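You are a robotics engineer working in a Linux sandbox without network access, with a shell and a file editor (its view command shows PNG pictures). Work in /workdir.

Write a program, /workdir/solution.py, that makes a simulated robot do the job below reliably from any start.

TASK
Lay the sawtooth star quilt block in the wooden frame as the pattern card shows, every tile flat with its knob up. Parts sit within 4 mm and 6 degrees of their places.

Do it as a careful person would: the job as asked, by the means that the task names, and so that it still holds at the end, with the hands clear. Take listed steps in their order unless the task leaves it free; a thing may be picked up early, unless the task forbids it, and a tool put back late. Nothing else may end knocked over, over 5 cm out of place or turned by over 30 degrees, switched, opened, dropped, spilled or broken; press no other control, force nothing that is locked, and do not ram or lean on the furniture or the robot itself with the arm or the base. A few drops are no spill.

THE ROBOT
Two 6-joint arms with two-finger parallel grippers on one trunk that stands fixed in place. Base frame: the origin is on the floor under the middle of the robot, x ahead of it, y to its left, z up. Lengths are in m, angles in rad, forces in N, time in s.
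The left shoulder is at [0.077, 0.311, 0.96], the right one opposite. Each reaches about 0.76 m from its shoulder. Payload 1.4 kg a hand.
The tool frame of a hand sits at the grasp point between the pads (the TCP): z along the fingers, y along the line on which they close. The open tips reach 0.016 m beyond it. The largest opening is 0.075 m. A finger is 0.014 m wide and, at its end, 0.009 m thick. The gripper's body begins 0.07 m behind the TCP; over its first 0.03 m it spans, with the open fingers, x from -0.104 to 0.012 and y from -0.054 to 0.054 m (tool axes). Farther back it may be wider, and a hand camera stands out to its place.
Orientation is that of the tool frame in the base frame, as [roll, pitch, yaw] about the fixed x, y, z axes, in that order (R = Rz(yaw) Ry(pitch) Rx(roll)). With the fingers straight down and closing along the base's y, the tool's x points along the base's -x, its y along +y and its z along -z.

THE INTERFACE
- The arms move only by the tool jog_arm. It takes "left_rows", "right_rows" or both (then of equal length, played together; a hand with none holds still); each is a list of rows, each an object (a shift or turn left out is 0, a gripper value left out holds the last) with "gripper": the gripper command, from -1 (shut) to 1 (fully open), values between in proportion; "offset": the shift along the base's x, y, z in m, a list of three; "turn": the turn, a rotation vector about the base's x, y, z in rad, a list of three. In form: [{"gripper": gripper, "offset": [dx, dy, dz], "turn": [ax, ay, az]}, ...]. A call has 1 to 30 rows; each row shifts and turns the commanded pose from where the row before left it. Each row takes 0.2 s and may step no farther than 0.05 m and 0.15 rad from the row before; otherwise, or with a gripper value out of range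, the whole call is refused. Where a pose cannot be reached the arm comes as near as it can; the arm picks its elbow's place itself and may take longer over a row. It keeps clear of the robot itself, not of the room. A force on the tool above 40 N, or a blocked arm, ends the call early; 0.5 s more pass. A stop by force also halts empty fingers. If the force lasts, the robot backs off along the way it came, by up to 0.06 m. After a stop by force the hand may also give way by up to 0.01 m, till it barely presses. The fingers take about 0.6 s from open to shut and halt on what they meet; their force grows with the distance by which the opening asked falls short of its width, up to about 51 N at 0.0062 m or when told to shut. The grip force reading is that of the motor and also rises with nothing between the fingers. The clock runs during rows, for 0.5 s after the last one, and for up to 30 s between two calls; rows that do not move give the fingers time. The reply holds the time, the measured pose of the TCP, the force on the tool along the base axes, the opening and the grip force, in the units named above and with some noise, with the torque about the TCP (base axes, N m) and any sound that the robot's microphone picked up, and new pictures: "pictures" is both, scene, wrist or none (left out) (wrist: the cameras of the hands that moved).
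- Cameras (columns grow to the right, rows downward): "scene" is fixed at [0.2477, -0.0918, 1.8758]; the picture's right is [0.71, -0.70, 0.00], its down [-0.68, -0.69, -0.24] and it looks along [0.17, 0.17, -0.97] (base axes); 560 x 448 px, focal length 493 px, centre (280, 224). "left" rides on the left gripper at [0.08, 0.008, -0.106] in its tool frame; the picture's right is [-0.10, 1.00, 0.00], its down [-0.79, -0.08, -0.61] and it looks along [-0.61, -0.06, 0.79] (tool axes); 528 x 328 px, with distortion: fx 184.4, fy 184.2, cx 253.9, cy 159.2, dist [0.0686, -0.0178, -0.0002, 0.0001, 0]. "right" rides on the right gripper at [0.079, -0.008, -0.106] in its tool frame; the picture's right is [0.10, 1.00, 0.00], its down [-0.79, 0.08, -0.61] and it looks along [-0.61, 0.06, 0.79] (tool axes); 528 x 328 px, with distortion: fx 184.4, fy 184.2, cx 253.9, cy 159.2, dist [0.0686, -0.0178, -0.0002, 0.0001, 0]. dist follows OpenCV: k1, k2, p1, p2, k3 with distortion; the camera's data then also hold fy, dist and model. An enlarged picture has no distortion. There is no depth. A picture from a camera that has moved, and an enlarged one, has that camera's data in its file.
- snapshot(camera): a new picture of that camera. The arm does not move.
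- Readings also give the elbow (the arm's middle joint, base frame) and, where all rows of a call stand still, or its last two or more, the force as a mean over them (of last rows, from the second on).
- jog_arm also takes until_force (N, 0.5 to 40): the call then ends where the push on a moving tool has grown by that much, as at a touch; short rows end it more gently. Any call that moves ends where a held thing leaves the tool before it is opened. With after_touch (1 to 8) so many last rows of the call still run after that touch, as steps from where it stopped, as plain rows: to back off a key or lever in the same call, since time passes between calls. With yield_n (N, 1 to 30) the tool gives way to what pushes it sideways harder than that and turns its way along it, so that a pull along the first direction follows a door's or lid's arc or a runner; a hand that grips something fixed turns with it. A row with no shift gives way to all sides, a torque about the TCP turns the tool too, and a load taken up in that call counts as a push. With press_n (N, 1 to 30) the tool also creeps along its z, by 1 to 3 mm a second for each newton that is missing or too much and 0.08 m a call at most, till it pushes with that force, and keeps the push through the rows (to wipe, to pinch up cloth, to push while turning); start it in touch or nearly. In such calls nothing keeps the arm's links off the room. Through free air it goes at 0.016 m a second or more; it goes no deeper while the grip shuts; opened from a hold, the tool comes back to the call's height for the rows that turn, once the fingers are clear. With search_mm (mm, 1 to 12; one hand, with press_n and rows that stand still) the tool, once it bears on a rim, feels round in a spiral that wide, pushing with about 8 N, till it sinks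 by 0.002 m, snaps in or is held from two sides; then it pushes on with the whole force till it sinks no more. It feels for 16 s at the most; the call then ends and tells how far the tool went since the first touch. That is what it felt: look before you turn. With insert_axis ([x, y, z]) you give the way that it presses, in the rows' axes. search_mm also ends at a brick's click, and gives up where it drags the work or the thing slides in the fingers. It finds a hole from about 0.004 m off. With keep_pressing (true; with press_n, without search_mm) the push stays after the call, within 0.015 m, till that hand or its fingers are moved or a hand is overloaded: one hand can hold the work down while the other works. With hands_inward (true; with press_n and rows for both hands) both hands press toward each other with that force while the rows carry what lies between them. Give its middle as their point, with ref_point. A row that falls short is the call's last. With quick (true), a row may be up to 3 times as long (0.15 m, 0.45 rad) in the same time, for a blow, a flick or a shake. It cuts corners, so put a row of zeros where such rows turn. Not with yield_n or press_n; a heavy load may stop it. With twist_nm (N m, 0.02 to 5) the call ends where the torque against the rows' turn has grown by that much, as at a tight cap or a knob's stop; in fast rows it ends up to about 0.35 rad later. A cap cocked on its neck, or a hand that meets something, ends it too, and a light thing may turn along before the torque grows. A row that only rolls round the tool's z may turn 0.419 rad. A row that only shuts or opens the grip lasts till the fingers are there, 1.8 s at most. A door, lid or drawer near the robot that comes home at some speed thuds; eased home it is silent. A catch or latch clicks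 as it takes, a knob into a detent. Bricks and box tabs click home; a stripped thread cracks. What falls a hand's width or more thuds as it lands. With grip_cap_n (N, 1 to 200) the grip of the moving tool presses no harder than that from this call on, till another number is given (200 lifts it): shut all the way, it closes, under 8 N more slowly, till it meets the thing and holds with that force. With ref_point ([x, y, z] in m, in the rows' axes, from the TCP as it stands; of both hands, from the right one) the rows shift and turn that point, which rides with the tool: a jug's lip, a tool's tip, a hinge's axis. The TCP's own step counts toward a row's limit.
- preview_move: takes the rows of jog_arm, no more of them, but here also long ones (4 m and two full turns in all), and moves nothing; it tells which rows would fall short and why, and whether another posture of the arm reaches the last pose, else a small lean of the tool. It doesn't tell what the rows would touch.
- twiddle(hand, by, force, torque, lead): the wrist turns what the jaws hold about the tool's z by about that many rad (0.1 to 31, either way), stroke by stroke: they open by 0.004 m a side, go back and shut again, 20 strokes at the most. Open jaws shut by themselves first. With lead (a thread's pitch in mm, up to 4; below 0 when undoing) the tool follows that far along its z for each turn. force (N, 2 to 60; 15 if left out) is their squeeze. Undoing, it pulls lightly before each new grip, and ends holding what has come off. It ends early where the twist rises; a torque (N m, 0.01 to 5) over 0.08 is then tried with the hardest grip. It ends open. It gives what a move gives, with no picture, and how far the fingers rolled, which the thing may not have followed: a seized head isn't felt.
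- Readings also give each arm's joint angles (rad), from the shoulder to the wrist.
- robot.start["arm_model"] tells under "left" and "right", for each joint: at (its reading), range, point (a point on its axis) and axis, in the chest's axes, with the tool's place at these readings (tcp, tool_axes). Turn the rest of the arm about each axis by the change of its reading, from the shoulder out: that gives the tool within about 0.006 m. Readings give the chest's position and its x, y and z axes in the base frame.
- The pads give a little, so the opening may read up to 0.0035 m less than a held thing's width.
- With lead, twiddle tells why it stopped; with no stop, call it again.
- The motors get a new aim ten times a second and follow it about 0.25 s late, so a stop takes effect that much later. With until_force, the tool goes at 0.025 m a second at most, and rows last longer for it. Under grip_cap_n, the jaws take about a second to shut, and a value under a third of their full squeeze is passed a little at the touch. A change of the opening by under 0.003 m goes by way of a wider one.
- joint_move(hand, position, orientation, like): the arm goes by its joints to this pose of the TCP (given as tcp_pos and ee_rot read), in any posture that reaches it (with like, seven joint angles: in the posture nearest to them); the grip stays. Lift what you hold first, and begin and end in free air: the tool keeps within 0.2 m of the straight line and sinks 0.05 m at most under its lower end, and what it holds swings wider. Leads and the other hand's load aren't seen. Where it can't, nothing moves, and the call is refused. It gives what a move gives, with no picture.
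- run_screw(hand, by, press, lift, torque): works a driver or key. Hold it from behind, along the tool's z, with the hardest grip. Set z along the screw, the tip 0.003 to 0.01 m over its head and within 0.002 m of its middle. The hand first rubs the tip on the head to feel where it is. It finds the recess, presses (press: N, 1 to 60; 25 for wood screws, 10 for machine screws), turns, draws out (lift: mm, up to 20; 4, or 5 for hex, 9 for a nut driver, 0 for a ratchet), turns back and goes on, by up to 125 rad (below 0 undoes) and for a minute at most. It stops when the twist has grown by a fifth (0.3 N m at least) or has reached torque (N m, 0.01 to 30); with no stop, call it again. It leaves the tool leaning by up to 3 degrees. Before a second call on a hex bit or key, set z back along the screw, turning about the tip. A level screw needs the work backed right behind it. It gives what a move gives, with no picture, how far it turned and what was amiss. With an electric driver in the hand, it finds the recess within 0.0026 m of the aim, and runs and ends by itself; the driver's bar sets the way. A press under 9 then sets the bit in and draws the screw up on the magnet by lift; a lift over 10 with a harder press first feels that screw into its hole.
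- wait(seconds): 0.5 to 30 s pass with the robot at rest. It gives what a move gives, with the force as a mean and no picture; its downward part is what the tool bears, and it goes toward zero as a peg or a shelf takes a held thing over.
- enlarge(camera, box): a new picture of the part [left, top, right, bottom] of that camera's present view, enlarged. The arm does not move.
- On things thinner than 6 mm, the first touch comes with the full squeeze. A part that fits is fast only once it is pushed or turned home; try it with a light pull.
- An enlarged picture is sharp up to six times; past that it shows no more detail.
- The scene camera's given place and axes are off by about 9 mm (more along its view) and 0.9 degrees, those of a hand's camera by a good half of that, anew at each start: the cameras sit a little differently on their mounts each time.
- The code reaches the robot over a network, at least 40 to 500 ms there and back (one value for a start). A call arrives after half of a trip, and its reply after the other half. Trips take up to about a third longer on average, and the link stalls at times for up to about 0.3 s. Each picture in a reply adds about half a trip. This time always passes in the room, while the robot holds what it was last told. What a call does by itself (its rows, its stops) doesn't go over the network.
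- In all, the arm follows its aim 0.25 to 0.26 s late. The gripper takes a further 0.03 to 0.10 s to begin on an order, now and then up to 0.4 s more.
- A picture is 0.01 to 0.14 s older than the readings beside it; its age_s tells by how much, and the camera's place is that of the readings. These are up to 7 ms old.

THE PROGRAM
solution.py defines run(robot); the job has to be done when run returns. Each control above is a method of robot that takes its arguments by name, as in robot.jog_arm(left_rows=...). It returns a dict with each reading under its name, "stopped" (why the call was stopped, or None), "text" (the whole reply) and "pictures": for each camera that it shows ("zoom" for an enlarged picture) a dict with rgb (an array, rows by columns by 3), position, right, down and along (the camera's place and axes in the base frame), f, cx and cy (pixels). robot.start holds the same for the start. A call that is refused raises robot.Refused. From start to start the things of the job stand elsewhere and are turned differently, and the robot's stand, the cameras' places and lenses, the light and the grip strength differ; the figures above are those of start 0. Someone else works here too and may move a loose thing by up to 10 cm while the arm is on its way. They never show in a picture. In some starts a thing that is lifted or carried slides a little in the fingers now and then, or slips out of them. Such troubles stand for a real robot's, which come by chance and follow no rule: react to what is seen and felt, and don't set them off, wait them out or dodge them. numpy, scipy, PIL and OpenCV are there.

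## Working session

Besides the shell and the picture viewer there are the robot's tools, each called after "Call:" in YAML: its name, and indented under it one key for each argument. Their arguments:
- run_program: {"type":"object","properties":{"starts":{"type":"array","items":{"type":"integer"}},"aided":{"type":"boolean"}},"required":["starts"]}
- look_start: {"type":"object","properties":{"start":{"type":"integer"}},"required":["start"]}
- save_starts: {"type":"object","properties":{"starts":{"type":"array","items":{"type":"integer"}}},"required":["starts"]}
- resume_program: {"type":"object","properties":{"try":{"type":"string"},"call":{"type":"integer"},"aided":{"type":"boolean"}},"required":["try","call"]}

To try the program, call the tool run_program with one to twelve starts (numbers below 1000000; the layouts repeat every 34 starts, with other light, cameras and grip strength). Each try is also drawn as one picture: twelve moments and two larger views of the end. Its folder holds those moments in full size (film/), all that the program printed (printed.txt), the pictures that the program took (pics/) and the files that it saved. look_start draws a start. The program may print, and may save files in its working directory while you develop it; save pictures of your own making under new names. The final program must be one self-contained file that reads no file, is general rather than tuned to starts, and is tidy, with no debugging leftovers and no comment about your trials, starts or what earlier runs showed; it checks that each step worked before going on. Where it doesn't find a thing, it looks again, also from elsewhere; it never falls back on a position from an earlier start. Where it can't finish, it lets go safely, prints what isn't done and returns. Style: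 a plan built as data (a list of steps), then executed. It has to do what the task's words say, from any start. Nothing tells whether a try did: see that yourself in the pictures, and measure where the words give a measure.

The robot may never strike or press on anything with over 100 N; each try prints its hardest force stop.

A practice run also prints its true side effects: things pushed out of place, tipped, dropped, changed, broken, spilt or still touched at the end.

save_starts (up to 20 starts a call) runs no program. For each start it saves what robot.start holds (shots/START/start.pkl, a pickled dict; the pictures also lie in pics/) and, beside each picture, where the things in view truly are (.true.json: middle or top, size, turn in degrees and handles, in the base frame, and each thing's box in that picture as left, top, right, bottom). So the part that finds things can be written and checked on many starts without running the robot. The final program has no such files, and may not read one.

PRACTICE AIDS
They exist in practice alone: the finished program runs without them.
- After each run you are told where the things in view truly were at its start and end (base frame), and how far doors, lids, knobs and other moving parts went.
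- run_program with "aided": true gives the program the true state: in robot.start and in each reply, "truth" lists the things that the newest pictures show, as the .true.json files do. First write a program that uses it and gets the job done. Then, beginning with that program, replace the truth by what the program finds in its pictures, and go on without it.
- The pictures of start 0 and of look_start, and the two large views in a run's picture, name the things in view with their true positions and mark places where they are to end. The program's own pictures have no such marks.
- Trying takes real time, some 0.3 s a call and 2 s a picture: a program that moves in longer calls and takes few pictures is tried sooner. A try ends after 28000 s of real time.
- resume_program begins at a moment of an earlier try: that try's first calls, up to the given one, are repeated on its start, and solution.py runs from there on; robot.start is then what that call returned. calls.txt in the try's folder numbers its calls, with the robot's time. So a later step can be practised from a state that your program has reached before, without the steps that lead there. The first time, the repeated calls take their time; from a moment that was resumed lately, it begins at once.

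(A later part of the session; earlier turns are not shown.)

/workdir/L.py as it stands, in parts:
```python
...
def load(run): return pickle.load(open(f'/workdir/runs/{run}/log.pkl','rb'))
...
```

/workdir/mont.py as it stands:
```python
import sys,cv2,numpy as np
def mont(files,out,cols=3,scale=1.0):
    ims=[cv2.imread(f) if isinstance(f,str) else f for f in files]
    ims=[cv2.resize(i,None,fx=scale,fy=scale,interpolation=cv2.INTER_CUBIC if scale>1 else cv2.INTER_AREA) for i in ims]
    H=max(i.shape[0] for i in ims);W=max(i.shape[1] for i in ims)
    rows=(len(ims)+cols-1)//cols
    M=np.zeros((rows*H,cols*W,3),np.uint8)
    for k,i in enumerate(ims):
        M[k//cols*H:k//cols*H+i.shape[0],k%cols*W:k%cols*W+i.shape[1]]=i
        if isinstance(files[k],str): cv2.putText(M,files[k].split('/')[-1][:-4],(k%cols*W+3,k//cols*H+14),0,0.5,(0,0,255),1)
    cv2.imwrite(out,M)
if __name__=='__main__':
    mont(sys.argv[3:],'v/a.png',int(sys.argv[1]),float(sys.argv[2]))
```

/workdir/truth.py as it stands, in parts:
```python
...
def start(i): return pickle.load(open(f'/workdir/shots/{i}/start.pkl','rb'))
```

Call:
run_program:
  starts: [53,35,36,38,43,45]

```text
start 53: the program ran to its end; ended at 1571 s after 1161 calls; force stops 3, the hardest at 40 N; side effects: none; picture: runs/027_start53/film.png
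truly, at the start (base frame, m): quilt block frame middle [0.47, -0.09, 0.755], turned -90.0 degrees; square tile middle [0.669, 0.155, 0.757], turned -69.0 degrees; square tile middle [0.525, -0.36, 0.76], turned -102.0 degrees; square tile middle [0.659, -0.051, 0.758], turned -170.0 degrees; square tile middle [0.625, -0.219, 0.76], turned 160.0 degrees; large triangle tile middle [0.425, 0.191, 0.76], turned -151.0 degrees; large triangle tile middle [0.363, -0.453, 0.752], turned 179.0 degrees; large triangle tile middle [0.558, 0.083, 0.76], turned 19.0 degrees; large triangle tile middle [0.635, -0.34, 0.76], turned -57.0 degrees; small triangle tile middle [0.391, 0.278, 0.751], turned 143.0 degrees; small triangle tile middle [0.469, -0.28, 0.76], turned -115.0 degrees; small triangle tile middle [0.293, 0.237, 0.752], turned -143.0 degrees; small triangle tile middle [0.658, -0.123, 0.757], turned -105.0 degrees; small triangle tile middle [0.305, 0.073, 0.739], turned -114.0 degrees; small triangle tile middle [0.647, 0.303, 0.752], turned -158.0 degrees; small triangle tile middle [0.459, -0.459, 0.756], turned -39.0 degrees
truly, at the end (base frame, m): quilt block frame middle [0.47, -0.09, 0.755], turned -90.0 degrees; square tile middle [0.402, -0.158, 0.766], turned -90.0 degrees; square tile middle [0.538, -0.022, 0.766], turned -90.0 degrees; square tile middle [0.538, -0.158, 0.766], turned 180.0 degrees; square tile middle [0.402, -0.022, 0.766], turned 180.0 degrees; large triangle tile middle [0.471, -0.022, 0.766], turned 180.0 degrees; large triangle tile middle [0.537, -0.09, 0.766], turned 90.0 degrees; large triangle tile middle [0.471, -0.157, 0.766], turned -1.0 degrees; large triangle tile middle [0.403, -0.089, 0.766], turned -90.0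 degrees; small triangle tile middle [0.402, -0.066, 0.766], turned -91.0 degrees; small triangle tile middle [0.536, -0.114, 0.766], turned 90.0 degrees; small triangle tile middle [0.494, -0.023, 0.766], turned 180.0 degrees; small triangle tile middle [0.447, -0.157, 0.766], turned -1.0 degrees; small triangle tile middle [0.538, -0.067, 0.766], turned 89.0 degrees; small triangle tile middle [0.403, -0.114, 0.766], turned -91.0 degrees; small triangle tile middle [0.446, -0.023, 0.766], turned 179.0 degrees
Trying again: the red tile does not go in.
Trying again: the left arm was stopped: stopped in row 7 (left hand): the force on the tool passed its limit at 40 N (the readings are from after the stop); the commanded pose is now the measured one.
Trying again: the left arm was stopped: stopped in row 4 (left hand): the arm was blocked; the commanded pose is now the measured one.
Trying again: the left arm was stopped: stopped in row 4 (left hand): the force on the tool passed its limit at 40 N (the readings are from after the stop); the commanded pose is now the measured one.
Trying again: a red tile is not where it was.
Trying again: a red tile is not where it was.
Trying again: a red tile is not where it was.
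Trying again: a red tile is not where it was.
Trying again: a red tile is not where it was.
Trying again: a red tile is not where it was.
Trying again: a red tile is not where it was.
Not laid: red small.

start 35: the program ran to its end; ended at 1609 s after 1021 calls; force stops 0; side effects: none; picture: runs/027_start35/film.png
truly, at the start (base frame, m): quilt block frame middle [0.47, -0.14, 0.755], turned -90.0 degrees; square tile middle [0.415, -0.293, 0.76], turned 64.0 degrees; square tile middle [0.585, -0.473, 0.76], turned 179.0 degrees; square tile middle [0.445, 0.091, 0.76], turned 114.0 degrees; square tile middle [0.517, -0.445, 0.76], turned -66.0 degrees; large triangle tile middle [0.324, 0.193, 0.759], turned -85.0 degrees; large triangle tile middle [0.333, -0.495, 0.757], turned 7.0 degrees; large triangle tile middle [0.683, -0.039, 0.755], turned -28.0 degrees; large triangle tile middle [0.651, -0.397, 0.76], turned -14.0 degrees; small triangle tile middle [0.497, 0.253, 0.752], turned -152.0 degrees; small triangle tile middle [0.702, -0.244, 0.752], turned -83.0 degrees; small triangle tile middle [0.593, 0.076, 0.76], turned -165.0 degrees; small triangle tile middle [0.322, -0.426, 0.758], turned 14.0 degrees; small triangle tile middle [0.301, -0.291, 0.751], turned -70.0 degrees; small triangle tile middle [0.313, -0.059, 0.756], turned 99.0 degrees; small triangle tile middle [0.437, -0.379, 0.76], turned -93.0 degrees
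truly, at the end (base frame, m): quilt block frame middle [0.47, -0.14, 0.755], turned -90.0 degrees; square tile middle [0.538, -0.072, 0.766], turned 90.0 degrees; square tile middle [0.538, -0.208, 0.766], turned 180.0 degrees; square tile middle [0.402, -0.208, 0.766], turned 90.0 degrees; square tile middle [0.402, -0.072, 0.766], turned 0.0 degrees; large triangle tile middle [0.402, -0.14, 0.766], turned -89.0 degrees; large triangle tile middle [0.538, -0.14, 0.766], turned 90.0 degrees; large triangle tile middle [0.47, -0.072, 0.766], turned 180.0 degrees; large triangle tile middle [0.471, -0.207, 0.766], turned -1.0 degrees; small triangle tile middle [0.403, -0.116, 0.766], turned -90.0 degrees; small triangle tile middle [0.446, -0.206, 0.766], turned 0.0 degrees; small triangle tile middle [0.494, -0.072, 0.766], turned 180.0 degrees; small triangle tile middle [0.537, -0.164, 0.766], turned 90.0 degrees; small triangle tile middle [0.494, -0.208, 0.766], turned 0.0 degrees; small triangle tile middle [0.446, -0.073, 0.766], turned 180.0 degrees; small triangle tile middle [0.538, -0.116, 0.766], turned 89.0 degrees
Trying again: the red tile has left the fingers.
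Trying again: the yellow tile has slid in the fingers.
Trying again: the blue tile has slid in the fingers.
The block is laid.

start 36: the program ran to its end; ended at 1189 s after 925 calls; force stops 0; side effects: none; picture: runs/027_start36/film.png
truly, at the start (base frame, m): quilt block frame middle [0.37, -0.09, 0.755], turned -90.0 degrees; square tile middle [0.254, 0.072, 0.76], turned 142.0 degrees; square tile middle [0.599, -0.185, 0.752], turned 149.0 degrees; square tile middle [0.343, 0.154, 0.76], turned 62.0 degrees; square tile middle [0.565, -0.054, 0.757], turned -18.0 degrees; large triangle tile middle [0.384, 0.281, 0.754], turned 30.0 degrees; large triangle tile middle [0.239, -0.348, 0.76], turned 78.0 degrees; large triangle tile middle [0.455, 0.087, 0.76], turned -57.0 degrees; large triangle tile middle [0.506, -0.44, 0.758], turned 10.0 degrees; small triangle tile middle [0.234, 0.262, 0.757], turned -176.0 degrees; small triangle tile middle [0.396, -0.272, 0.76], turned 147.0 degrees; small triangle tile middle [0.61, 0.064, 0.752], turned 78.0 degrees; small triangle tile middle [0.488, -0.299, 0.76], turned 177.0 degrees; small triangle tile middle [0.264, -0.248, 0.76], turned -80.0 degrees; small triangle tile middle [0.574, 0.228, 0.75], turned 110.0 degrees; small triangle tile middle [0.415, -0.377, 0.76], turned -70.0 degrees
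truly, at the end (base frame, m): quilt block frame middle [0.371, -0.09, 0.755], turned -90.0 degrees; square tile middle [0.439, -0.022, 0.766], turned 0.0 degrees; square tile middle [0.302, -0.158, 0.766], turned 180.0 degrees; square tile middle [0.303, -0.022, 0.766], turned 90.0 degrees; square tile middle [0.439, -0.158, 0.766], turned 0.0 degrees; large triangle tile middle [0.302, -0.089, 0.766], turned -90.0 degrees; large triangle tile middle [0.439, -0.089, 0.766], turned 90.0 degrees; large triangle tile middle [0.371, -0.157, 0.766], turned 0.0 degrees; large triangle tile middle [0.371, -0.022, 0.766], turned 180.0 degrees; small triangle tile middle [0.304, -0.066, 0.766], turned -90.0 degrees; small triangle tile middle [0.438, -0.113, 0.766], turned 89.0 degrees; small triangle tile middle [0.347, -0.156, 0.766], turned 0.0 degrees; small triangle tile middle [0.394, -0.023, 0.766], turned 180.0 degrees; small triangle tile middle [0.346, -0.023, 0.766], turned -180.0 degrees; small triangle tile middle [0.394, -0.157, 0.766], turned -1.0 degrees; small triangle tile middle [0.439, -0.068, 0.766], turned 90.0 degrees
Trying again: a green tile is not where it was.
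Trying again: the blue tile has slid in the fingers.
The block is laid.

start 38: the program ran to its end; ended at 1073 s after 832 calls; force stops 0; side effects: none; picture: runs/027_start38/film.png
truly, at the start (base frame, m): quilt block frame middle [0.42, -0.04, 0.755], turned -90.0 degrees; square tile middle [0.296, 0.147, 0.76], turned 24.0 degrees; square tile middle [0.575, -0.049, 0.76], turned -171.0 degrees; square tile middle [0.52, 0.111, 0.76], turned 168.0 degrees; square tile middle [0.382, -0.387, 0.759], turned 22.0 degrees; large triangle tile middle [0.515, 0.33, 0.754], turned -43.0 degrees; large triangle tile middle [0.444, -0.229, 0.76], turned 3.0 degrees; large triangle tile middle [0.653, 0.171, 0.752], turned -101.0 degrees; large triangle tile middle [0.605, -0.315, 0.759], turned -161.0 degrees; small triangle tile middle [0.278, 0.226, 0.752], turned 49.0 degrees; small triangle tile middle [0.655, -0.114, 0.752], turned -52.0 degrees; small triangle tile middle [0.432, 0.116, 0.76], turned -165.0 degrees; small triangle tile middle [0.414, -0.295, 0.76], turned -114.0 degrees; small triangle tile middle [0.269, -0.387, 0.758], turned 39.0 degrees; small triangle tile middle [0.369, 0.193, 0.76], turned 171.0 degrees; small triangle tile middle [0.669, -0.02, 0.752], turned 57.0 degrees
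truly, at the end (base frame, m): quilt block frame middle [0.42, -0.04, 0.755], turned -90.0 degrees; square tile middle [0.352, -0.108, 0.766], turned -90.0 degrees; square tile middle [0.488, -0.108, 0.766], turned 180.0 degrees; square tile middle [0.352, 0.028, 0.766], turned -180.0 degrees; square tile middle [0.488, 0.028, 0.766], turned 90.0 degrees; large triangle tile middle [0.42, 0.028, 0.766], turned -180.0 degrees; large triangle tile middle [0.487, -0.04, 0.766], turned 90.0 degrees; large triangle tile middle [0.42, -0.107, 0.766], turned 0.0 degrees; large triangle tile middle [0.352, -0.041, 0.766], turned -90.0 degrees; small triangle tile middle [0.353, -0.016, 0.766], turned -89.0 degrees; small triangle tile middle [0.396, -0.107, 0.766], turned 0.0 degrees; small triangle tile middle [0.443, 0.027, 0.766], turned 179.0 degrees; small triangle tile middle [0.487, -0.064, 0.766], turned 90.0 degrees; small triangle tile middle [0.487, -0.016, 0.766], turned 90.0 degrees; small triangle tile middle [0.396, 0.027, 0.766], turned -180.0 degrees; small triangle tile middle [0.444, -0.107, 0.766], turned 0.0 degrees
Trying again: a blue tile is not where it was.
The block is laid.

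start 43: the program ran to its end; ended at 1219 s after 847 calls; force stops 0; side effects: none; picture: runs/027_start43/film.png
truly, at the start (base frame, m): quilt block frame middle [0.47, 0.01, 0.755], turned -90.0 degrees; square tile middle [0.583, 0.398, 0.752], turned -171.0 degrees; square tile middle [0.525, -0.26, 0.76], turned -102.0 degrees; square tile middle [0.628, 0.078, 0.76], turned -121.0 degrees; square tile middle [0.45, -0.38, 0.752], turned -97.0 degrees; large triangle tile middle [0.68, 0.182, 0.752], turned -99.0 degrees; large triangle tile middle [0.36, -0.319, 0.76], turned -114.0 degrees; large triangle tile middle [0.73, 0.374, 0.752], turned -75.0 degrees; large triangle tile middle [0.625, -0.319, 0.76], turned 139.0 degrees; small triangle tile middle [0.369, 0.236, 0.76], turned 106.0 degrees; small triangle tile middle [0.647, -0.127, 0.76], turned 77.0 degrees; small triangle tile middle [0.495, 0.168, 0.76], turned 159.0 degrees; small triangle tile middle [0.438, -0.265, 0.76], turned -160.0 degrees; small triangle tile middle [0.317, -0.201, 0.757], turned 4.0 degrees; small triangle tile middle [0.592, 0.263, 0.76], turned 0.0 degrees; small triangle tile middle [0.399, -0.197, 0.76], turned 3.0 degrees
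truly, at the end (base frame, m): quilt block frame middle [0.47, 0.01, 0.755], turned -90.0 degrees; square tile middle [0.538, 0.078, 0.766], turned -180.0 degrees; square tile middle [0.402, 0.077, 0.766], turned -90.0 degrees; square tile middle [0.538, -0.058, 0.766], turned -180.0 degrees; square tile middle [0.402, -0.058, 0.766], turned -90.0 degrees; large triangle tile middle [0.403, 0.01, 0.766], turned -90.0 degrees; large triangle tile middle [0.537, 0.011, 0.766], turned 90.0 degrees; large triangle tile middle [0.471, -0.058, 0.766], turned 0.0 degrees; large triangle tile middle [0.47, 0.077, 0.766], turned 180.0 degrees; small triangle tile middle [0.403, 0.033, 0.766], turned -90.0 degrees; small triangle tile middle [0.447, -0.057, 0.766], turned 0.0 degrees; small triangle tile middle [0.494, 0.076, 0.766], turned 180.0 degrees; small triangle tile middle [0.537, -0.014, 0.766], turned 90.0 degrees; small triangle tile middle [0.446, 0.076, 0.766], turned -180.0 degrees; small triangle tile middle [0.403, -0.014, 0.766], turned -89.0 degrees; small triangle tile middle [0.537, 0.034, 0.766], turned 89.0 degrees
The block is laid.

start 45: the program ran to its end; ended at 1039 s after 792 calls; force stops 0; side effects: none; picture: runs/027_start45/film.png
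truly, at the start (base frame, m): quilt block frame middle [0.47, -0.19, 0.755], turned -90.0 degrees; square tile middle [0.347, -0.007, 0.76], turned -138.0 degrees; square tile middle [0.526, -0.543, 0.758], turned 112.0 degrees; square tile middle [0.451, 0.195, 0.752], turned 30.0 degrees; square tile middle [0.655, -0.35, 0.759], turned -64.0 degrees; large triangle tile middle [0.63, 0.078, 0.76], turned 45.0 degrees; large triangle tile middle [0.331, -0.47, 0.761], turned -75.0 degrees; large triangle tile middle [0.686, -0.235, 0.752], turned -79.0 degrees; large triangle tile middle [0.634, -0.45, 0.76], turned 141.0 degrees; small triangle tile middle [0.64, 0.174, 0.752], turned -91.0 degrees; small triangle tile middle [0.448, -0.349, 0.76], turned 64.0 degrees; small triangle tile middle [0.487, -0.038, 0.76], turned -152.0 degrees; small triangle tile middle [0.5, -0.436, 0.76], turned 100.0 degrees; small triangle tile middle [0.359, -0.362, 0.76], turned 88.0 degrees; small triangle tile middle [0.538, 0.11, 0.76], turned -130.0 degrees; small triangle tile middle [0.535, -0.367, 0.76], turned 70.0 degrees
truly, at the end (base frame, m): quilt block frame middle [0.47, -0.19, 0.755], turned -90.0 degrees; square tile middle [0.538, -0.122, 0.766], turned 180.0 degrees; square tile middle [0.402, -0.122, 0.766], turned 180.0 degrees; square tile middle [0.402, -0.257, 0.766], turned 0.0 degrees; square tile middle [0.538, -0.258, 0.766], turned -90.0 degrees; large triangle tile middle [0.403, -0.189, 0.766], turned -91.0 degrees; large triangle tile middle [0.537, -0.19, 0.766], turned 89.0 degrees; large triangle tile middle [0.471, -0.258, 0.766], turned 0.0 degrees; large triangle tile middle [0.472, -0.123, 0.766], turned 180.0 degrees; small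 triangle tile middle [0.446, -0.257, 0.766], turned 0.0 degrees; small triangle tile middle [0.538, -0.214, 0.766], turned 90.0 degrees; small triangle tile middle [0.403, -0.166, 0.766], turned -90.0 degrees; small triangle tile middle [0.494, -0.123, 0.766], turned 180.0 degrees; small triangle tile middle [0.538, -0.166, 0.766], turned 88.0 degrees; small triangle tile middle [0.403, -0.213, 0.766], turned -91.0 degrees; small triangle tile middle [0.446, -0.122, 0.766], turned 179.0 degrees
Trying again: a yellow tile is not where it was.
The block is laid.
```

```bash
cd /workdir; grep -n "TROUBLE\|STOP\|upright\|aslant" runs/027_start53/dbg.txt | cut -c1-260; n=$(grep -n upright runs/027_start53/dbg.txt | head -1 | cut -d: -f1); sed -n "$n,+22p" runs/027_start53/dbg.txt | cut -c1-200
```

```text
28:  94.0 v27 upright red [316.    72.65 754.98] [-0.9   0.02 -0.43] left 0.398
36: 116.5 v30 aslant 1.286 [ 414.75 -270.8   760.69]
52: 158.9 v34 STOP right stopped in row 6 (right hand): the force on the tool passed its limit at 40 N (the readings are from after the stop); the commanded pose is now the measured one [] [ 0.48  1.06  1.26  0.03 -0.16 -1.35]
455: 664.1 v159 TROUBLE the red tile does not go in
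520: 757.9 v179 STOP left stopped in row 7 (left hand): the force on the tool passed its limit at 40 N (the readings are from after the stop); the commanded pose is now the measured one [] [-0.34  1.34  0.54  0.25 -0.19  0.19]
521: 757.9 v179 TROUBLE the left arm was stopped: stopped in row 7 (left hand): the force on the tool passed its limit at 40 N (the readings are from after the stop); the commanded pose is now the measured one
539: 793.7 v186 STOP left stopped in row 4 (left hand): the arm was blocked; the commanded pose is now the measured one ['left hand out of reach, approached as far as the arm can: row 3 (row 3: the arm is stretched; short by 0.013 m and 0.017 rad)'] [-0.41  1.
540: 793.7 v186 TROUBLE the left arm was stopped: stopped in row 4 (left hand): the arm was blocked; the commanded pose is now the measured one
549: 815.2 v191 STOP left stopped in row 4 (left hand): the force on the tool passed its limit at 40 N (the readings are from after the stop); the commanded pose is now the measured one [] [-0.31  1.39  0.55  0.34 -0.37  0.39]
550: 815.2 v191 TROUBLE the left arm was stopped: stopped in row 4 (left hand): the force on the tool passed its limit at 40 N (the readings are from after the stop); the commanded pose is now the measured one
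620: 928.8 v215 TROUBLE a red tile is not where it was
628: 941.6 v219 TROUBLE a red tile is not where it was
636: 959.1 v222 TROUBLE a red tile is not where it was
646: 982.6 v227 TROUBLE a red tile is not where it was
651: 996.0 v230 TROUBLE a red tile is not where it was
661:1010.9 v235 TROUBLE a red tile is not where it was
666:1030.9 v238 TROUBLE a red tile is not where it was
  94.0 v27 upright red [316.    72.65 754.98] [-0.9   0.02 -0.43] left 0.398
 104.7 v28 tile red 0.605 98 [-17.24  19.95  -3.98  -1.22  -1.27   3.59]
 104.7 v28 grasp left 0.399 90.000 [-1.08  0.42  2.27  0.11  0.36  0.58]
 107.2 v29 tile red 0.512 90 [32.07 -6.18 13.06 -1.86  2.48  2.28]
 107.2 v29 pick error False 2.070 [-19.22   6.88 -21.33] [-2.65 -0.28 -2.18]
 112.5 v30 tile red 0.499 104 [-9.58  9.27 -5.15  0.29 -0.09  0.67]
 112.5 v30 pick error False 0.529 [  8.75   8.39 -15.91] [-0.03 -0.38 -0.5 ]
 114.8 v30 width 0.007
 116.5 v30 aslant 1.286 [ 414.75 -270.8   760.69]
 124.7 v30 set down [ 3.13  4.48 -2.29 -1.84  0.68  3.13]
 127.6 v31 tile red 0.820 120 [-8.12 -5.04 19.02  2.87  0.55 -7.33]
 127.6 v31 shove green [665.73 -49.01 746.47] {} 0 right 0.972
 143.9 v32 tile green 0.823 160 [  1.79  -0.56 -10.61  -2.71  -4.14   1.93]
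 143.9 v32 grasp right 0.940 53.453 [ 0.49  1.09  1.15  0.13 -0.07 -1.45]
 145.8 v32 stroke off [ 1.06 -2.13  4.65] 1.151
 147.2 v32 stroke off [ 5.97 -1.31 11.83] 1.146
 148.8 v32 stroke off [15.86  1.91 17.42] 1.266
 150.5 v33 tile green 0.831 160 [ 29.46  -1.05 108.38   7.93   7.24   2.94]
 150.5 v33 SHOVED r 0 651.597 650.492 [ 29.46  -1.05 108.38  -2.43   3.     2.94]
 150.5 v33 shove green [660.59 -50.15 751.34] {} -1 right 0.724
 153.6 v34 tile green 0.841 136 [ -2.28  -5.28 -10.4    0.35  -3.09  -2.26]
 153.6 v34 grasp right 0.793 53.733 [ 0.56  1.17  1.04  0.17 -0.21 -1.28]
 155.5 v34 stroke off [0.44 0.2  3.54] 1.046
```

View /workdir/runs/027_start53/film.png

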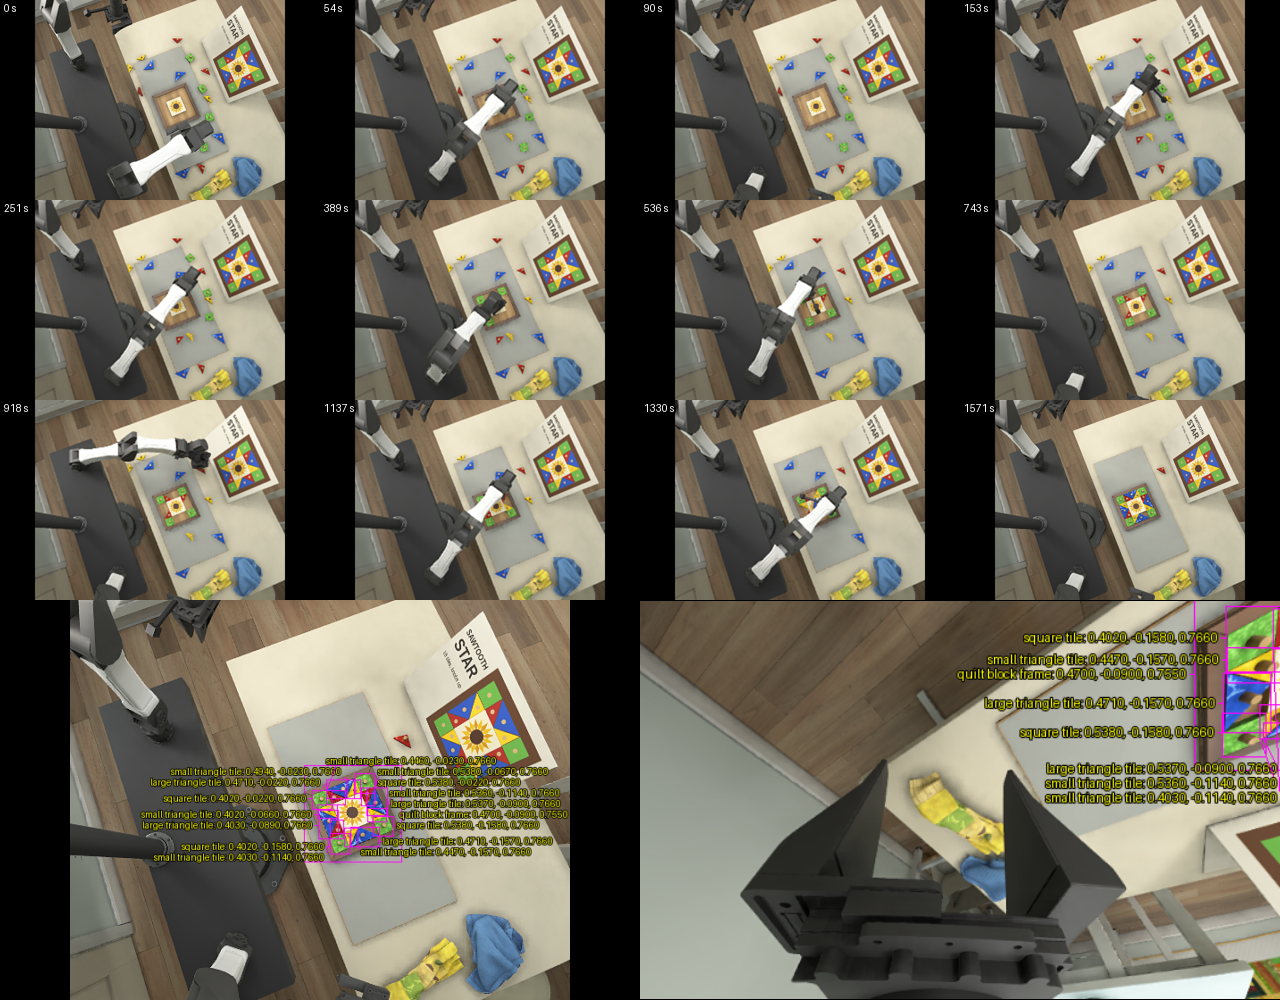

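```bash
cd /workdir && grep -n "spot red" runs/027_start53/dbg.txt | cut -c1-150 | head -8; sed -n '50,60p;508,668p' runs/027_start53/dbg.txt | grep -v " frame \| held \| insert " | cut -c1-170
```

```text
15:  66.9 v14 spot red 0.584 133 [316.    72.65 754.98] 115.418 133.448
18:  73.4 v18 spot red 0.701 121 [649.92 294.35 742.86] 1.001 21.747
19:  73.4 v19 spot red 0.719 148 [735.13  46.37 741.59] 1.124 175.724
26:  79.0 v24 spot red 0.675 119 [ 478.12 -460.84  743.02] 11.728 141.381
541: 799.0 v188 spot red 0.757 94 [697.5   58.53 747.06] 1.261 -178.417
616: 923.6 v212 spot red 0.728 95 [671.2   78.14 694.88] 4.336 172.161
617: 923.6 v213 spot red 0.381 85 [784.18 -64.47 747.42] 27.398 -14.211
619: 928.8 v215 spot red 0.763 149 [711.64  62.05 743.39] 0.879 172.553
 155.5 v34 stroke off [0.44 0.2  3.54] 1.046
 157.1 v34 stroke off [5.55 3.24 1.77] 1.088
 158.9 v34 STOP right stopped in row 6 (right hand): the force on the tool passed its limit at 40 N (the readings are from after the stop); the commanded pose is now the 
 158.9 v34 stroke off [7.62 1.95 4.66] 1.262
 161.4 v35 tile green 0.879 109 [ -43.92 -250.55 -312.22   23.32   -3.9    -4.23]
 161.4 v35 SHOVED r -1 649.638 657.322 [ -43.92 -250.55 -312.22   19.62  -30.03   -4.23]
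 161.4 v35 shove red [735.13  46.37 741.59] {} 0 left 1.923
 176.3 v36 tile red 0.732 120 [-20.94   4.91  -2.54  -0.94  -1.95  -0.13]
 176.3 v36 grasp left 1.946 53.618 [-0.46  1.29  0.96 -0.16  0.07  1.54]
 178.2 v36 stroke off [ 2.03 -1.8   5.26] 0.958
 179.6 v36 stroke off [ 3.56 -0.76 11.66] 0.949
 731.9 v176 sunk [-4.66 -4.47 -3.95]
 735.1 v176 release [-10.3    8.21  -1.53   0.56  -1.51   3.88]
 737.9 v177 judge red 0.892 92 [12.64 29.11 -5.89  0.3  -0.58 -0.38]
 737.9 v177 laid 0.848 [-7.16  0.32 -0.83]
 737.9 v177 choose red [ 32.18 -58.34] 7.740 left red [711.46  52.81 743.35]
 749.9 v178 tile red 0.640 93 [12.99 29.03 13.58 -0.    0.4  -0.36]
 749.9 v178 grasp left 8.250 47.000 [-0.34  1.37  0.59  0.29 -0.18  0.19]
 752.7 v179 tile red 0.576 123 [-46.85 -90.74  -3.34  28.1  -11.78  36.04]
 752.7 v179 pick error True 6.023 [ -8.79 -26.88  -9.94] [13.26  0.44 11.41]
 757.9 v179 STOP left stopped in row 7 (left hand): the force on the tool passed its limit at 40 N (the readings are from after the stop); the commanded pose is now the m
 757.9 v179 TROUBLE the left arm was stopped: stopped in row 7 (left hand): the force on the tool passed its limit at 40 N (the readings are from after the stop); the com
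 757.9 v179 shove red [739.55  41.42 779.04] {} 0 left 1.845
 764.1 v180 tile red 0.748 122 [ 43.56  39.45  -7.88 -28.2   10.48 -35.45]
 767.1 v181 tile red 0.717 129 [-6.28 15.99  2.9  -0.47  0.36 -0.56]
 767.1 v181 grasp left 1.428 47.382 [-0.3   1.2   1.06 -0.06 -0.05 -1.51]
 769.0 v181 stroke off [1.35 0.88 4.11] 1.067
 770.4 v181 stroke off [ 4.35 -0.68 11.06] 1.051
 771.9 v181 stroke off [ 9.72 -0.87 13.15] 1.186
 773.5 v182 tile red 0.644 94 [-35.35  77.16  20.69  -3.62  -2.6    3.34]
 773.5 v182 SHOVED r 0 696.430 682.780 [-35.35  77.16  20.69 -14.09   1.38   3.34]
 773.5 v182 choose red [ 32.18 -58.34] 7.256 left red [696.79  53.64 746.36]
 779.2 v183 tile red 0.596 94 [ 51.4  -42.58   9.31   3.01   0.97  -2.44]
 779.2 v183 grasp left 7.774 44.000 [-0.4   1.33  0.64  0.32  0.06 -0.04]
 782.0 v184 tile red 0.596 137 [  3.1  -38.09 -17.01   6.03  -2.02  -2.5 ]
 782.0 v184 pick error True 2.056 [ 11.87 -32.87 -17.25] [ 5.93 -2.2   0.16]
 786.4 v185 tile red 0.609 114 [-34.52 -54.85  88.97  18.07  -7.91  23.36]
 786.4 v185 pick error True 4.293 [-10.58 -17.87  88.78] [ 6.45  0.53 10.08]
 791.3 v186 tile red 0.000 0 [0. 0. 0. 0. 0. 0.]
 793.7 v186 STOP left stopped in row 4 (left hand): the arm was blocked; the commanded pose is now the measured one ['left hand out of reach, approached as far as the arm
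 793.7 v186 TROUBLE the left arm was stopped: stopped in row 4 (left hand): the arm was blocked; the commanded pose is now the measured one
 799.0 v188 spot red 0.757 94 [697.5   58.53 747.06] 1.261 -178.417
 799.0 v188 choose red [ 32.18 -58.34] 5.929 left red [697.5   58.53 747.06]
 804.6 v189 tile red 0.766 117 [-32.52  -0.73   2.14   6.9   -6.68  -4.49]
 804.6 v189 grasp left 6.849 47.000 [-0.32  1.3   0.78  0.16 -0.33  0.32]
 806.7 v190 tile red 0.614 117 [ 20.8    8.65 -18.41   2.88  -2.31  -1.66]
 806.7 v190 pick error True 1.596 [ 10.02  21.74 -20.57] [ 4.3   0.03 -1.7 ]
 811.0 v191 tile red 0.616 102 [-23.04 -66.96 -56.5   22.78 -12.3   29.8 ]
 811.0 v191 pick error True 5.471 [  3.81 -10.28 -64.7 ] [12.05 -1.81 10.21]
 815.2 v191 STOP left stopped in row 4 (left hand): the force on the tool passed its limit at 40 N (the readings are from after the stop); the commanded pose is now the m
 815.2 v191 TROUBLE the left arm was stopped: stopped in row 4 (left hand): the force on the tool passed its limit at 40 N (the readings are from after the stop); the com
 815.2 v191 shove red [730.06  37.24 770.7 ] {} 0 left 1.709
 822.1 v192 tile red 0.777 113 [  35.23   52.86 -165.94   24.84  -25.96  -27.55]
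 825.0 v193 tile red 0.703 128 [ -3.47  -8.38 -12.55   0.14  -3.16  -0.05]
 825.0 v193 grasp left 3.653 58.466 [-0.34  1.46  0.7  -0.17 -0.05 -1.52]
 826.9 v193 stroke off [3.17 0.71 9.28] 0.704
 828.6 v193 stroke off [ 4.94  1.25 14.09] 0.661
 830.2 v193 stroke off [4.47 0.23 6.51] 0.883
 831.9 v194 tile red 0.640 128 [-6.53 -1.8  -7.22  9.01 -5.21  1.66]
 831.9 v194 SHOVED r 0 753.846 752.970 [-6.53 -1.8  -7.22 -1.32 -0.88  1.66]
 831.9 v194 shove red [753.72   7.23 744.77] {} 1 left 4.005
 842.1 v195 tile red 0.709 119 [ 6.05 26.65 22.01 -1.75  0.28 -1.62]
 842.1 v195 grasp left 4.018 57.767 [-0.54  1.5   0.64 -0.12  0.11  1.52]
 844.0 v195 stroke off [ 5.43  0.34 13.19] 0.635
 845.4 v195 stroke off [ 0.68 -1.01 -2.2 ] 0.652
 847.1 v195 stroke off [3.46 0.94 2.95] 0.897
 848.7 v196 tile red 0.786 117 [-22.05 -11.46 151.51  14.06  10.27   1.54]
 848.7 v196 SHOVED r 1 751.249 751.435 [-22.05 -11.46 151.51  14.57  36.65   1.54]
 848.7 v196 shove red [766.54  44.16 744.69] {} 0 left 3.274
 858.2 v197 tile red 0.667 129 [ 24.01  -7.86 -11.37  -1.01   1.74  -1.71]
 858.2 v197 grasp left 3.296 58.707 [-0.29  1.43  0.77 -0.21 -0.05 -1.52]
 860.1 v197 stroke off [ 1.67 -0.09  5.65] 0.770
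 861.5 v197 stroke off [ 4.55 -1.12 14.41] 0.735
 863.2 v197 stroke off [ 8.21 -0.85 17.27] 0.937
 864.8 v198 tile red 0.652 129 [ -6.   -10.14  -4.38   1.25  -1.84   2.12]
 864.8 v198 SHOVED r 0 749.897 740.495 [ -6.   -10.14  -4.38  -9.29   1.95   2.12]
 864.8 v198 shove red [756.24  47.85 745.1 ] {} 0 left 2.568
 867.5 v199 tile red 0.691 129 [ 2.07  2.32  2.79 -1.29  1.13 -1.73]
 867.5 v199 grasp left 2.590 56.208 [-0.29  1.36  0.87 -0.21 -0.05 -1.52]
 869.4 v199 stroke off [1.3  0.48 3.49] 0.871
 870.8 v199 stroke off [ 4.87  0.22 12.51] 0.837
 872.3 v199 stroke off [ 8.54 -0.14 15.84] 1.016
 873.9 v200 tile red 0.723 129 [ 1.71  0.67  4.36  0.59 -0.73  1.42]
 873.9 v200 SHOVED r 0 738.899 728.505 [ 1.71  0.67  4.36 -9.94  3.07  1.42]
 873.9 v200 shove red [745.01  52.06 744.78] {} 0 left 2.065
 877.0 v201 tile red 0.723 128 [ 3.21  7.12  4.89 -1.04  0.72 -1.6 ]
 877.0 v201 grasp left 2.090 54.732 [-0.29  1.31  0.96 -0.21 -0.05 -1.51]
 878.9 v201 stroke off [3.01 0.51 6.14] 0.946
 880.4 v201 stroke off [ 4.42 -0.27 12.12] 0.934
 881.8 v201 stroke off [ 8.8  -0.77 15.37] 1.089
 883.4 v202 tile red 0.679 128 [-3.3   2.72  1.34  0.04 -1.34  2.94]
 883.4 v202 SHOVED r 0 727.284 716.573 [ -3.3    2.72   1.34 -10.5    2.47   2.94]
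 883.4 v202 shove red [733.48  55.25 746.12] {} 0 left 1.699
 886.1 v203 tile red 0.669 129 [ 2.1   5.73  1.6  -1.31  0.58 -3.02]
 886.1 v203 grasp left 1.712 53.164 [-0.29  1.26  1.03 -0.2  -0.05 -1.51]
 888.0 v203 stroke off [2.28 0.9  4.71] 1.033
 889.4 v203 stroke off [ 4.78 -0.02 11.65] 1.016
 890.9 v203 stroke off [ 9.66 -0.39 14.17] 1.152
 892.6 v204 tile red 0.712 128 [ 1.51 -7.2  11.07 -0.05 -1.07  1.6 ]
 892.6 v204 SHOVED r 0 715.145 704.264 [  1.51  -7.2   11.07 -10.58   2.76   1.6 ]
 892.6 v204 shove red [721.6   58.59 744.71] {} 0 left 1.472
 895.4 v205 tile red 0.767 129 [-1.44  4.52  2.68 -0.54  0.49 -1.74]
 895.4 v205 grasp left 1.468 50.032 [-0.29  1.21  1.07 -0.14 -0.05 -1.51]
 897.3 v205 stroke off [1.13 1.07 4.  ] 1.075
 898.7 v205 stroke off [ 4.2  -0.36 11.16] 1.062
 900.1 v205 stroke off [ 9.04 -0.28 13.78] 1.195
 901.8 v206 tile red 0.682 128 [-0.13  7.25  6.92 -1.82 -1.11  1.99]
 901.8 v206 SHOVED r 0 703.587 691.059 [ -0.13   7.25   6.92 -12.34   2.73   1.99]
 901.8 v206 choose red [ 32.18 -58.34] 6.832 left red [708.71  61.81 744.97]
 907.7 v207 tile red 0.618 93 [ 8.45 34.2  17.85  0.06 -0.09 -2.13]
 907.7 v207 grasp left 7.557 47.000 [-0.34  1.31  0.72  0.22 -0.15  0.17]
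 910.5 v208 tile red 0.536 129 [-12.69 -40.43 -12.27   7.11  -2.63   2.09]
 910.5 v208 pick error True 2.204 [ 11.55 -37.81 -17.92] [ 6.16 -0.61  1.81]
 914.9 v209 tile red 0.606 130 [  6.18   8.04 -94.5    4.65  -1.6   -0.17]
 914.9 v209 pick error True 1.616 [   0.33    3.75 -101.6 ] [ 3.53 -0.33  1.22]
 919.3 v210 tile red 0.000 0 [0. 0. 0. 0. 0. 0.]
 923.6 v212 spot red 0.728 95 [671.2   78.14 694.88] 4.336 172.161
 923.6 v213 spot red 0.381 85 [784.18 -64.47 747.42] 27.398 -14.211
 923.6 v213 missing [0, 1, 0, 0]
 928.8 v215 spot red 0.763 149 [711.64  62.05 743.39] 0.879 172.553
 928.8 v215 TROUBLE a red tile is not where it was
 928.8 v215 choose red [ 32.18 -58.34] 6.634 left red [711.64  62.05 743.39]
 934.3 v216 tile red 0.609 93 [ 0.59 26.62  5.46  1.31 -2.18 -0.22]
 934.3 v216 grasp left 7.223 47.000 [-0.32  1.39  0.56  0.32 -0.23  0.25]
 937.3 v217 tile red 0.059 97 [-109.1   509.51 -261.38   20.35    8.32   41.39]
 941.6 v219 spot red 0.699 129 [680.91  73.98 709.2 ] 4.359 172.578
 941.6 v219 spot red 0.453 98 [795.92 -51.21 776.97] 25.611 21.989
 941.6 v219 missing [0, 0, 0, 0]
 941.6 v219 TROUBLE a red tile is not where it was
 941.6 v219 shove red [795.92 -51.21 776.97] {} -1 left inf
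 941.6 v219 choose red [ 32.18 -58.34] inf left red [795.92 -51.21 776.97]
 941.6 v219 shove red [795.92 -51.21 776.97] {} 1 left inf
 941.6 v219 shove red [795.92 -51.21 776.97] {} -1 left inf
 955.4 v220 tile red 0.383 94 [-378.14 1670.46 -182.75   -8.36  -27.     49.91]
 959.1 v222 spot red 0.717 127 [709.42  60.02 742.61] 0.969 172.966
 959.1 v222 missing [0, 0, 0, 0]
 959.1 v222 TROUBLE a red tile is not where it was
 959.1 v222 choose red [ 32.18 -58.34] 6.837 left red [709.42  60.02 742.61]
 972.0 v223 tile red 0.653 148 [-15.46  -0.46 -10.5    4.51   1.88  -1.32]
 972.0 v223 grasp left 6.981 47.000 [-0.32  1.33  0.7   0.2  -0.25  0.26]
 973.9 v224 tile red 0.580 117 [ 5.6   7.19 -0.18  2.31 -3.44 -3.84]
 973.9 v224 pick error True 2.159 [-3.81  6.18 -0.54] [ 5.06 -1.1  -3.73]
 978.3 v225 tile red 0.000 0 [0. 0. 0. 0. 0. 0.]
 982.6 v227 spot red 0.537 126 [711.73 -10.96 762.12] 33.527 22.395
 982.6 v227 spot red 0.305 74 [729.64  65.97 784.61] 127.916 90.872
 982.6 v227 missing [0, 0, 0, 0]
 982.6 v227 TROUBLE a red tile is not where it was
 982.6 v227 shove red [711.73 -10.96 762.12] {} 0 left 1.909
 989.6 v228 tile red 0.328 76 [ 2179.09  -139.32 -1485.45   -46.67    36.91    33.27]
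 996.0 v230 spot red 0.816 129 [712.55  59.49 743.71] 0.800 172.640
 996.0 v230 missing [0, 0, 0, 0]
 996.0 v230 TROUBLE a red tile is not where it was
 996.0 v230 choose red [ 32.18 -58.34] 6.705 left red [712.55  59.49 743.71]
1000.3 v231 tile red 0.654 148 [-12.92  -4.74 -10.36   1.18  -2.64  -0.82]
1000.3 v231 grasp left 6.982 47.000 [-0.32  1.33  0.7   0.19 -0.25  0.26]
1002.3 v232 tile red 0.575 147 [ 6.1   3.06 -5.74  3.74 -0.89 -3.46]
1002.3 v232 pick error True 2.811 [-2.56 15.45 -8.1 ] [ 2.4  -0.56 -7.52]
1006.7 v233 tile red 0.060 91 [-819.88 -486.76 2561.26   -4.84   -6.2    36.06]
1010.9 v235 spot red 0.642 129 [663.55  78.7  691.54] 6.716 171.261
1010.9 v235 spot red 0.452 99 [750.28 -29.95 771.36] 29.483 22.541
1010.9 v235 missing [0, 0, 0, 0]
1010.9 v235 TROUBLE a red tile is not where it was
1010.9 v235 shove red [750.28 -29.95 771.36] {} 0 right 2.837
1025.0 v236 tile red 0.000 0 [0. 0. 0. 0. 0. 0.]
1030.9 v238 spot red 0.701 127 [709.42  57.57 743.95] 1.087 171.891
1030.9 v238 missing [0, 0, 0, 0]
1030.9 v238 TROUBLE a red tile is not where it was
1030.9 v238 choose yellow [ 58.34 -32.18] 2.990 right yellow [ 488.93 -276.71  749.8 ]
1037.7 v239 tile yellow 0.682 85 [ 24.19   3.33 -10.2   -4.4    2.06   3.14]
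```

```bash
cd /workdir && python3 L.py 027_start53 3 0.8 178 179 190 191 209 210 216 217 233
```

```text
(no output)
```

View /workdir/v/a.png

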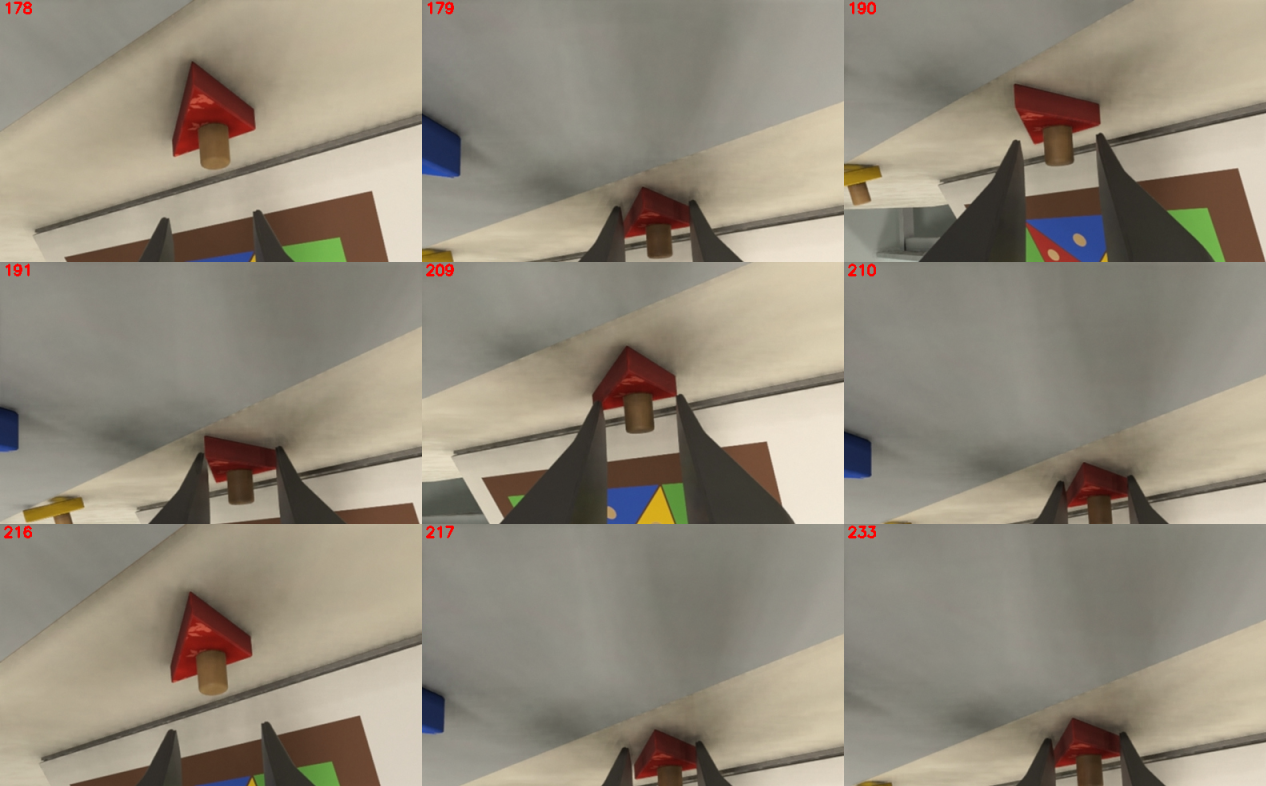

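```bash
cd /workdir && cat > t78.py <<'E'
from L import *
import re,sys
np.set_printoptions(precision=3,suppress=True,linewidth=200)
log=load('027_start53')
for i in (178,179,183,184,185,186,189,190,191,207,208,209,210,216,217,223,224,225,231,232,233):
    d=log['views'][i]; h=d['hand']; print(i,'%.1f'%d['time'],d['q'],1000*h[:3,3].round(4),'cam z %.0f'%(1000*d['camera'][2,3]))
for m in log['moves']:
    if 749<m['t']<759 or 804<m['t']<816: print('%.1f'%m['t'],'goal',m['goal'],'aim',m['aim'],'q',m['q'],(m['stopped'] or '')[:30])
E
python3 t78.py; python3 - <<'E'
import pickle
s=pickle.load(open('/workdir/shots/0/start.pkl','rb'))
for j in s['arm_model']['left']['joints'] if isinstance(s['arm_model']['left'],dict) and 'joints' in s['arm_model']['left'] else [s['arm_model']['left']]: print(j)
E
grep -n "75[0-9]\.[0-9]" runs/027_start53/calls.txt | cut -c1-200 | head
```

```text
178 749.9 [-0.337  1.16   0.901  0.157 -0.201  0.208] [692.6  62.9 804.6] cam z 823
179 752.7 [-0.342  1.345  0.595  0.232 -0.176  0.193] [720.8  53.  794.4] cam z 808
183 779.2 [-0.376  1.181  0.798  0.339 -0.006 -0.076] [678.5  62.8 804.8] cam z 839
184 782.0 [-0.395  1.327  0.663  0.3    0.065 -0.034] [694.7  57.9 768.8] cam z 799
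185 786.4 [-0.399  1.341  0.625  0.246  0.063 -0.019] [709.6  48.5 781.7] cam z 802
186 791.3 [-0.412  1.361  0.463  0.27   0.131 -0.092] [733.1  36.7 831.3] cam z 834
189 804.6 [-0.307  1.096  1.     0.152 -0.302  0.342] [681.4  75.2 809.6] cam z 829
190 806.7 [-0.319  1.294  0.781  0.155 -0.326  0.319] [699.   57.1 769.2] cam z 785
191 811.0 [-0.321  1.359  0.598  0.235 -0.319  0.341] [716.   51.8 786.6] cam z 799
207 907.7 [-0.329  1.124  0.976  0.113 -0.165  0.17 ] [690.9  73.6 804.3] cam z 823
208 910.5 [-0.337  1.311  0.719  0.212 -0.148  0.163] [705.   66.2 770.3] cam z 793
209 914.9 [-0.339  1.329  0.701  0.18  -0.149  0.175] [711.7  62.9 770.4] cam z 789
210 919.3 [-0.321  1.412  0.433  0.271 -0.23   0.255] [738.5  55.6 810.9] cam z 816
216 934.3 [-0.313  1.162  0.89   0.2   -0.229  0.264] [692.1  76.9 802.1] cam z 825
217 937.3 [-0.321  1.348  0.566  0.257 -0.234  0.251] [724.6  59.5 801.7] cam z 813
223 972.0 [-0.323  1.147  0.918  0.161 -0.226  0.257] [692.3  70.3 805.8] cam z 825
224 973.9 [-0.318  1.326  0.711  0.196 -0.244  0.264] [707.6  66.3 768. ] cam z 787
225 978.3 [-0.318  1.38   0.505  0.248 -0.244  0.256] [733.5  57.1 806.5] cam z 813
231 1000.3 [-0.322  1.173  0.901  0.178 -0.223  0.254] [690.2  72.6 794.3] cam z 817
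232 1002.3 [-0.323  1.324  0.703  0.186 -0.245  0.261] [710.2  61.9 773.6] cam z 791
233 1006.7 [-0.322  1.367  0.564  0.225 -0.241  0.262] [727.2  57.3 794.7] cam z 804
749.1 goal [-0.334  1.171  0.896  0.154 -0.2    0.209] aim [-0.34   1.197  0.909  0.133 -0.193  0.203] q [-0.337  1.166  0.896  0.158 -0.198  0.206] 
752.7 goal [-0.343  1.375  0.592  0.284 -0.182  0.195] aim [-0.353  1.401  0.571  0.305 -0.165  0.179] q [-0.342  1.345  0.595  0.232 -0.176  0.193] 
755.3 goal [-0.334  1.24   0.66   0.248 -0.199  0.192] aim [-0.324  1.208  0.673  0.269 -0.216  0.187] q [-0.336  1.241  0.668  0.281 -0.203  0.192] 
757.9 goal [-0.344  1.519  0.31   0.42  -0.192  0.186] aim [-0.354  1.545  0.306  0.399 -0.175  0.171] q [-0.34   1.343  0.535  0.246 -0.192  0.188] stopped in row 7 (left hand): 
806.7 goal [-0.319  1.298  0.775  0.158 -0.326  0.322] aim [-0.329  1.324  0.754  0.179 -0.343  0.306] q [-0.319  1.294  0.781  0.155 -0.326  0.319] 
809.4 goal [-0.312  1.205  0.83   0.221 -0.332  0.354] aim [-0.302  1.173  0.843  0.242 -0.349  0.37 ] q [-0.315  1.216  0.833  0.211 -0.33   0.349] 
811.0 goal [-0.325  1.381  0.602  0.269 -0.323  0.344] aim [-0.335  1.407  0.581  0.29  -0.306  0.328] q [-0.321  1.359  0.598  0.235 -0.319  0.341] 
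813.8 goal [-0.308  1.285  0.589  0.325 -0.376  0.396] aim [-0.298  1.253  0.568  0.346 -0.393  0.412] q [-0.309  1.289  0.569  0.315 -0.375  0.397] 
815.2 goal [-0.325  1.547  0.31   0.473 -0.363  0.384] aim [-0.335  1.573  0.306  0.494 -0.346  0.368] q [-0.31   1.389  0.546  0.336 -0.373  0.391] stopped in row 4 (left hand): 
{'at': [-0.56845, 0.10769, 0.0, 1.79542, 1.27269, 1.57115, -0.55187], 'range': [[-2.58309, 3.01942], [-1.53589, 2.05949], [0.0, 0.0], [0.03491, 3.05433], [-1.53589, 1.53589], [0.03491, 3.10669], [-2.05949, 2.05949]], 'point': [[0.06, 0.3, -0.0409], [0.0769, 0.3107, 0.0], [0.0769, 0.3107, 0.0], [0.1008, 0.326, 0.2625], [0.3124, 0.4612, 0.2393], [0.3436, 0.4811, 0.164], [0.3093, 0.4592, 0.13]], 'axis': [[0.0, 0.0, -1.0], [-0.5383, 0.8427, 0.0], [0.0, 0.0, 0.0], [-0.5383, 0.8427, 0.0], [-0.5383, 0.8427, 0.0], [0.8423, 0.538, -0.0342], [0.029, 0.0181, 0.9994]], 'slides': [False, False, False, False, False, False, False], 'tcp': [0.2615, 0.4562, 0.0004], 'tool_axes': [[-0.9994, -0.0164, 0.0293], [-0.0169, 0.9997, -0.0176], [-0.029, -0.0181, -0.9994]]}
567:567 750.0 s enlarge
568:568 752.7 s jog_arm
569:569 752.8 s enlarge
570:570 755.3 s jog_arm
571:571 757.9 s jog_arm
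572:572 758.8 s joint_move
```

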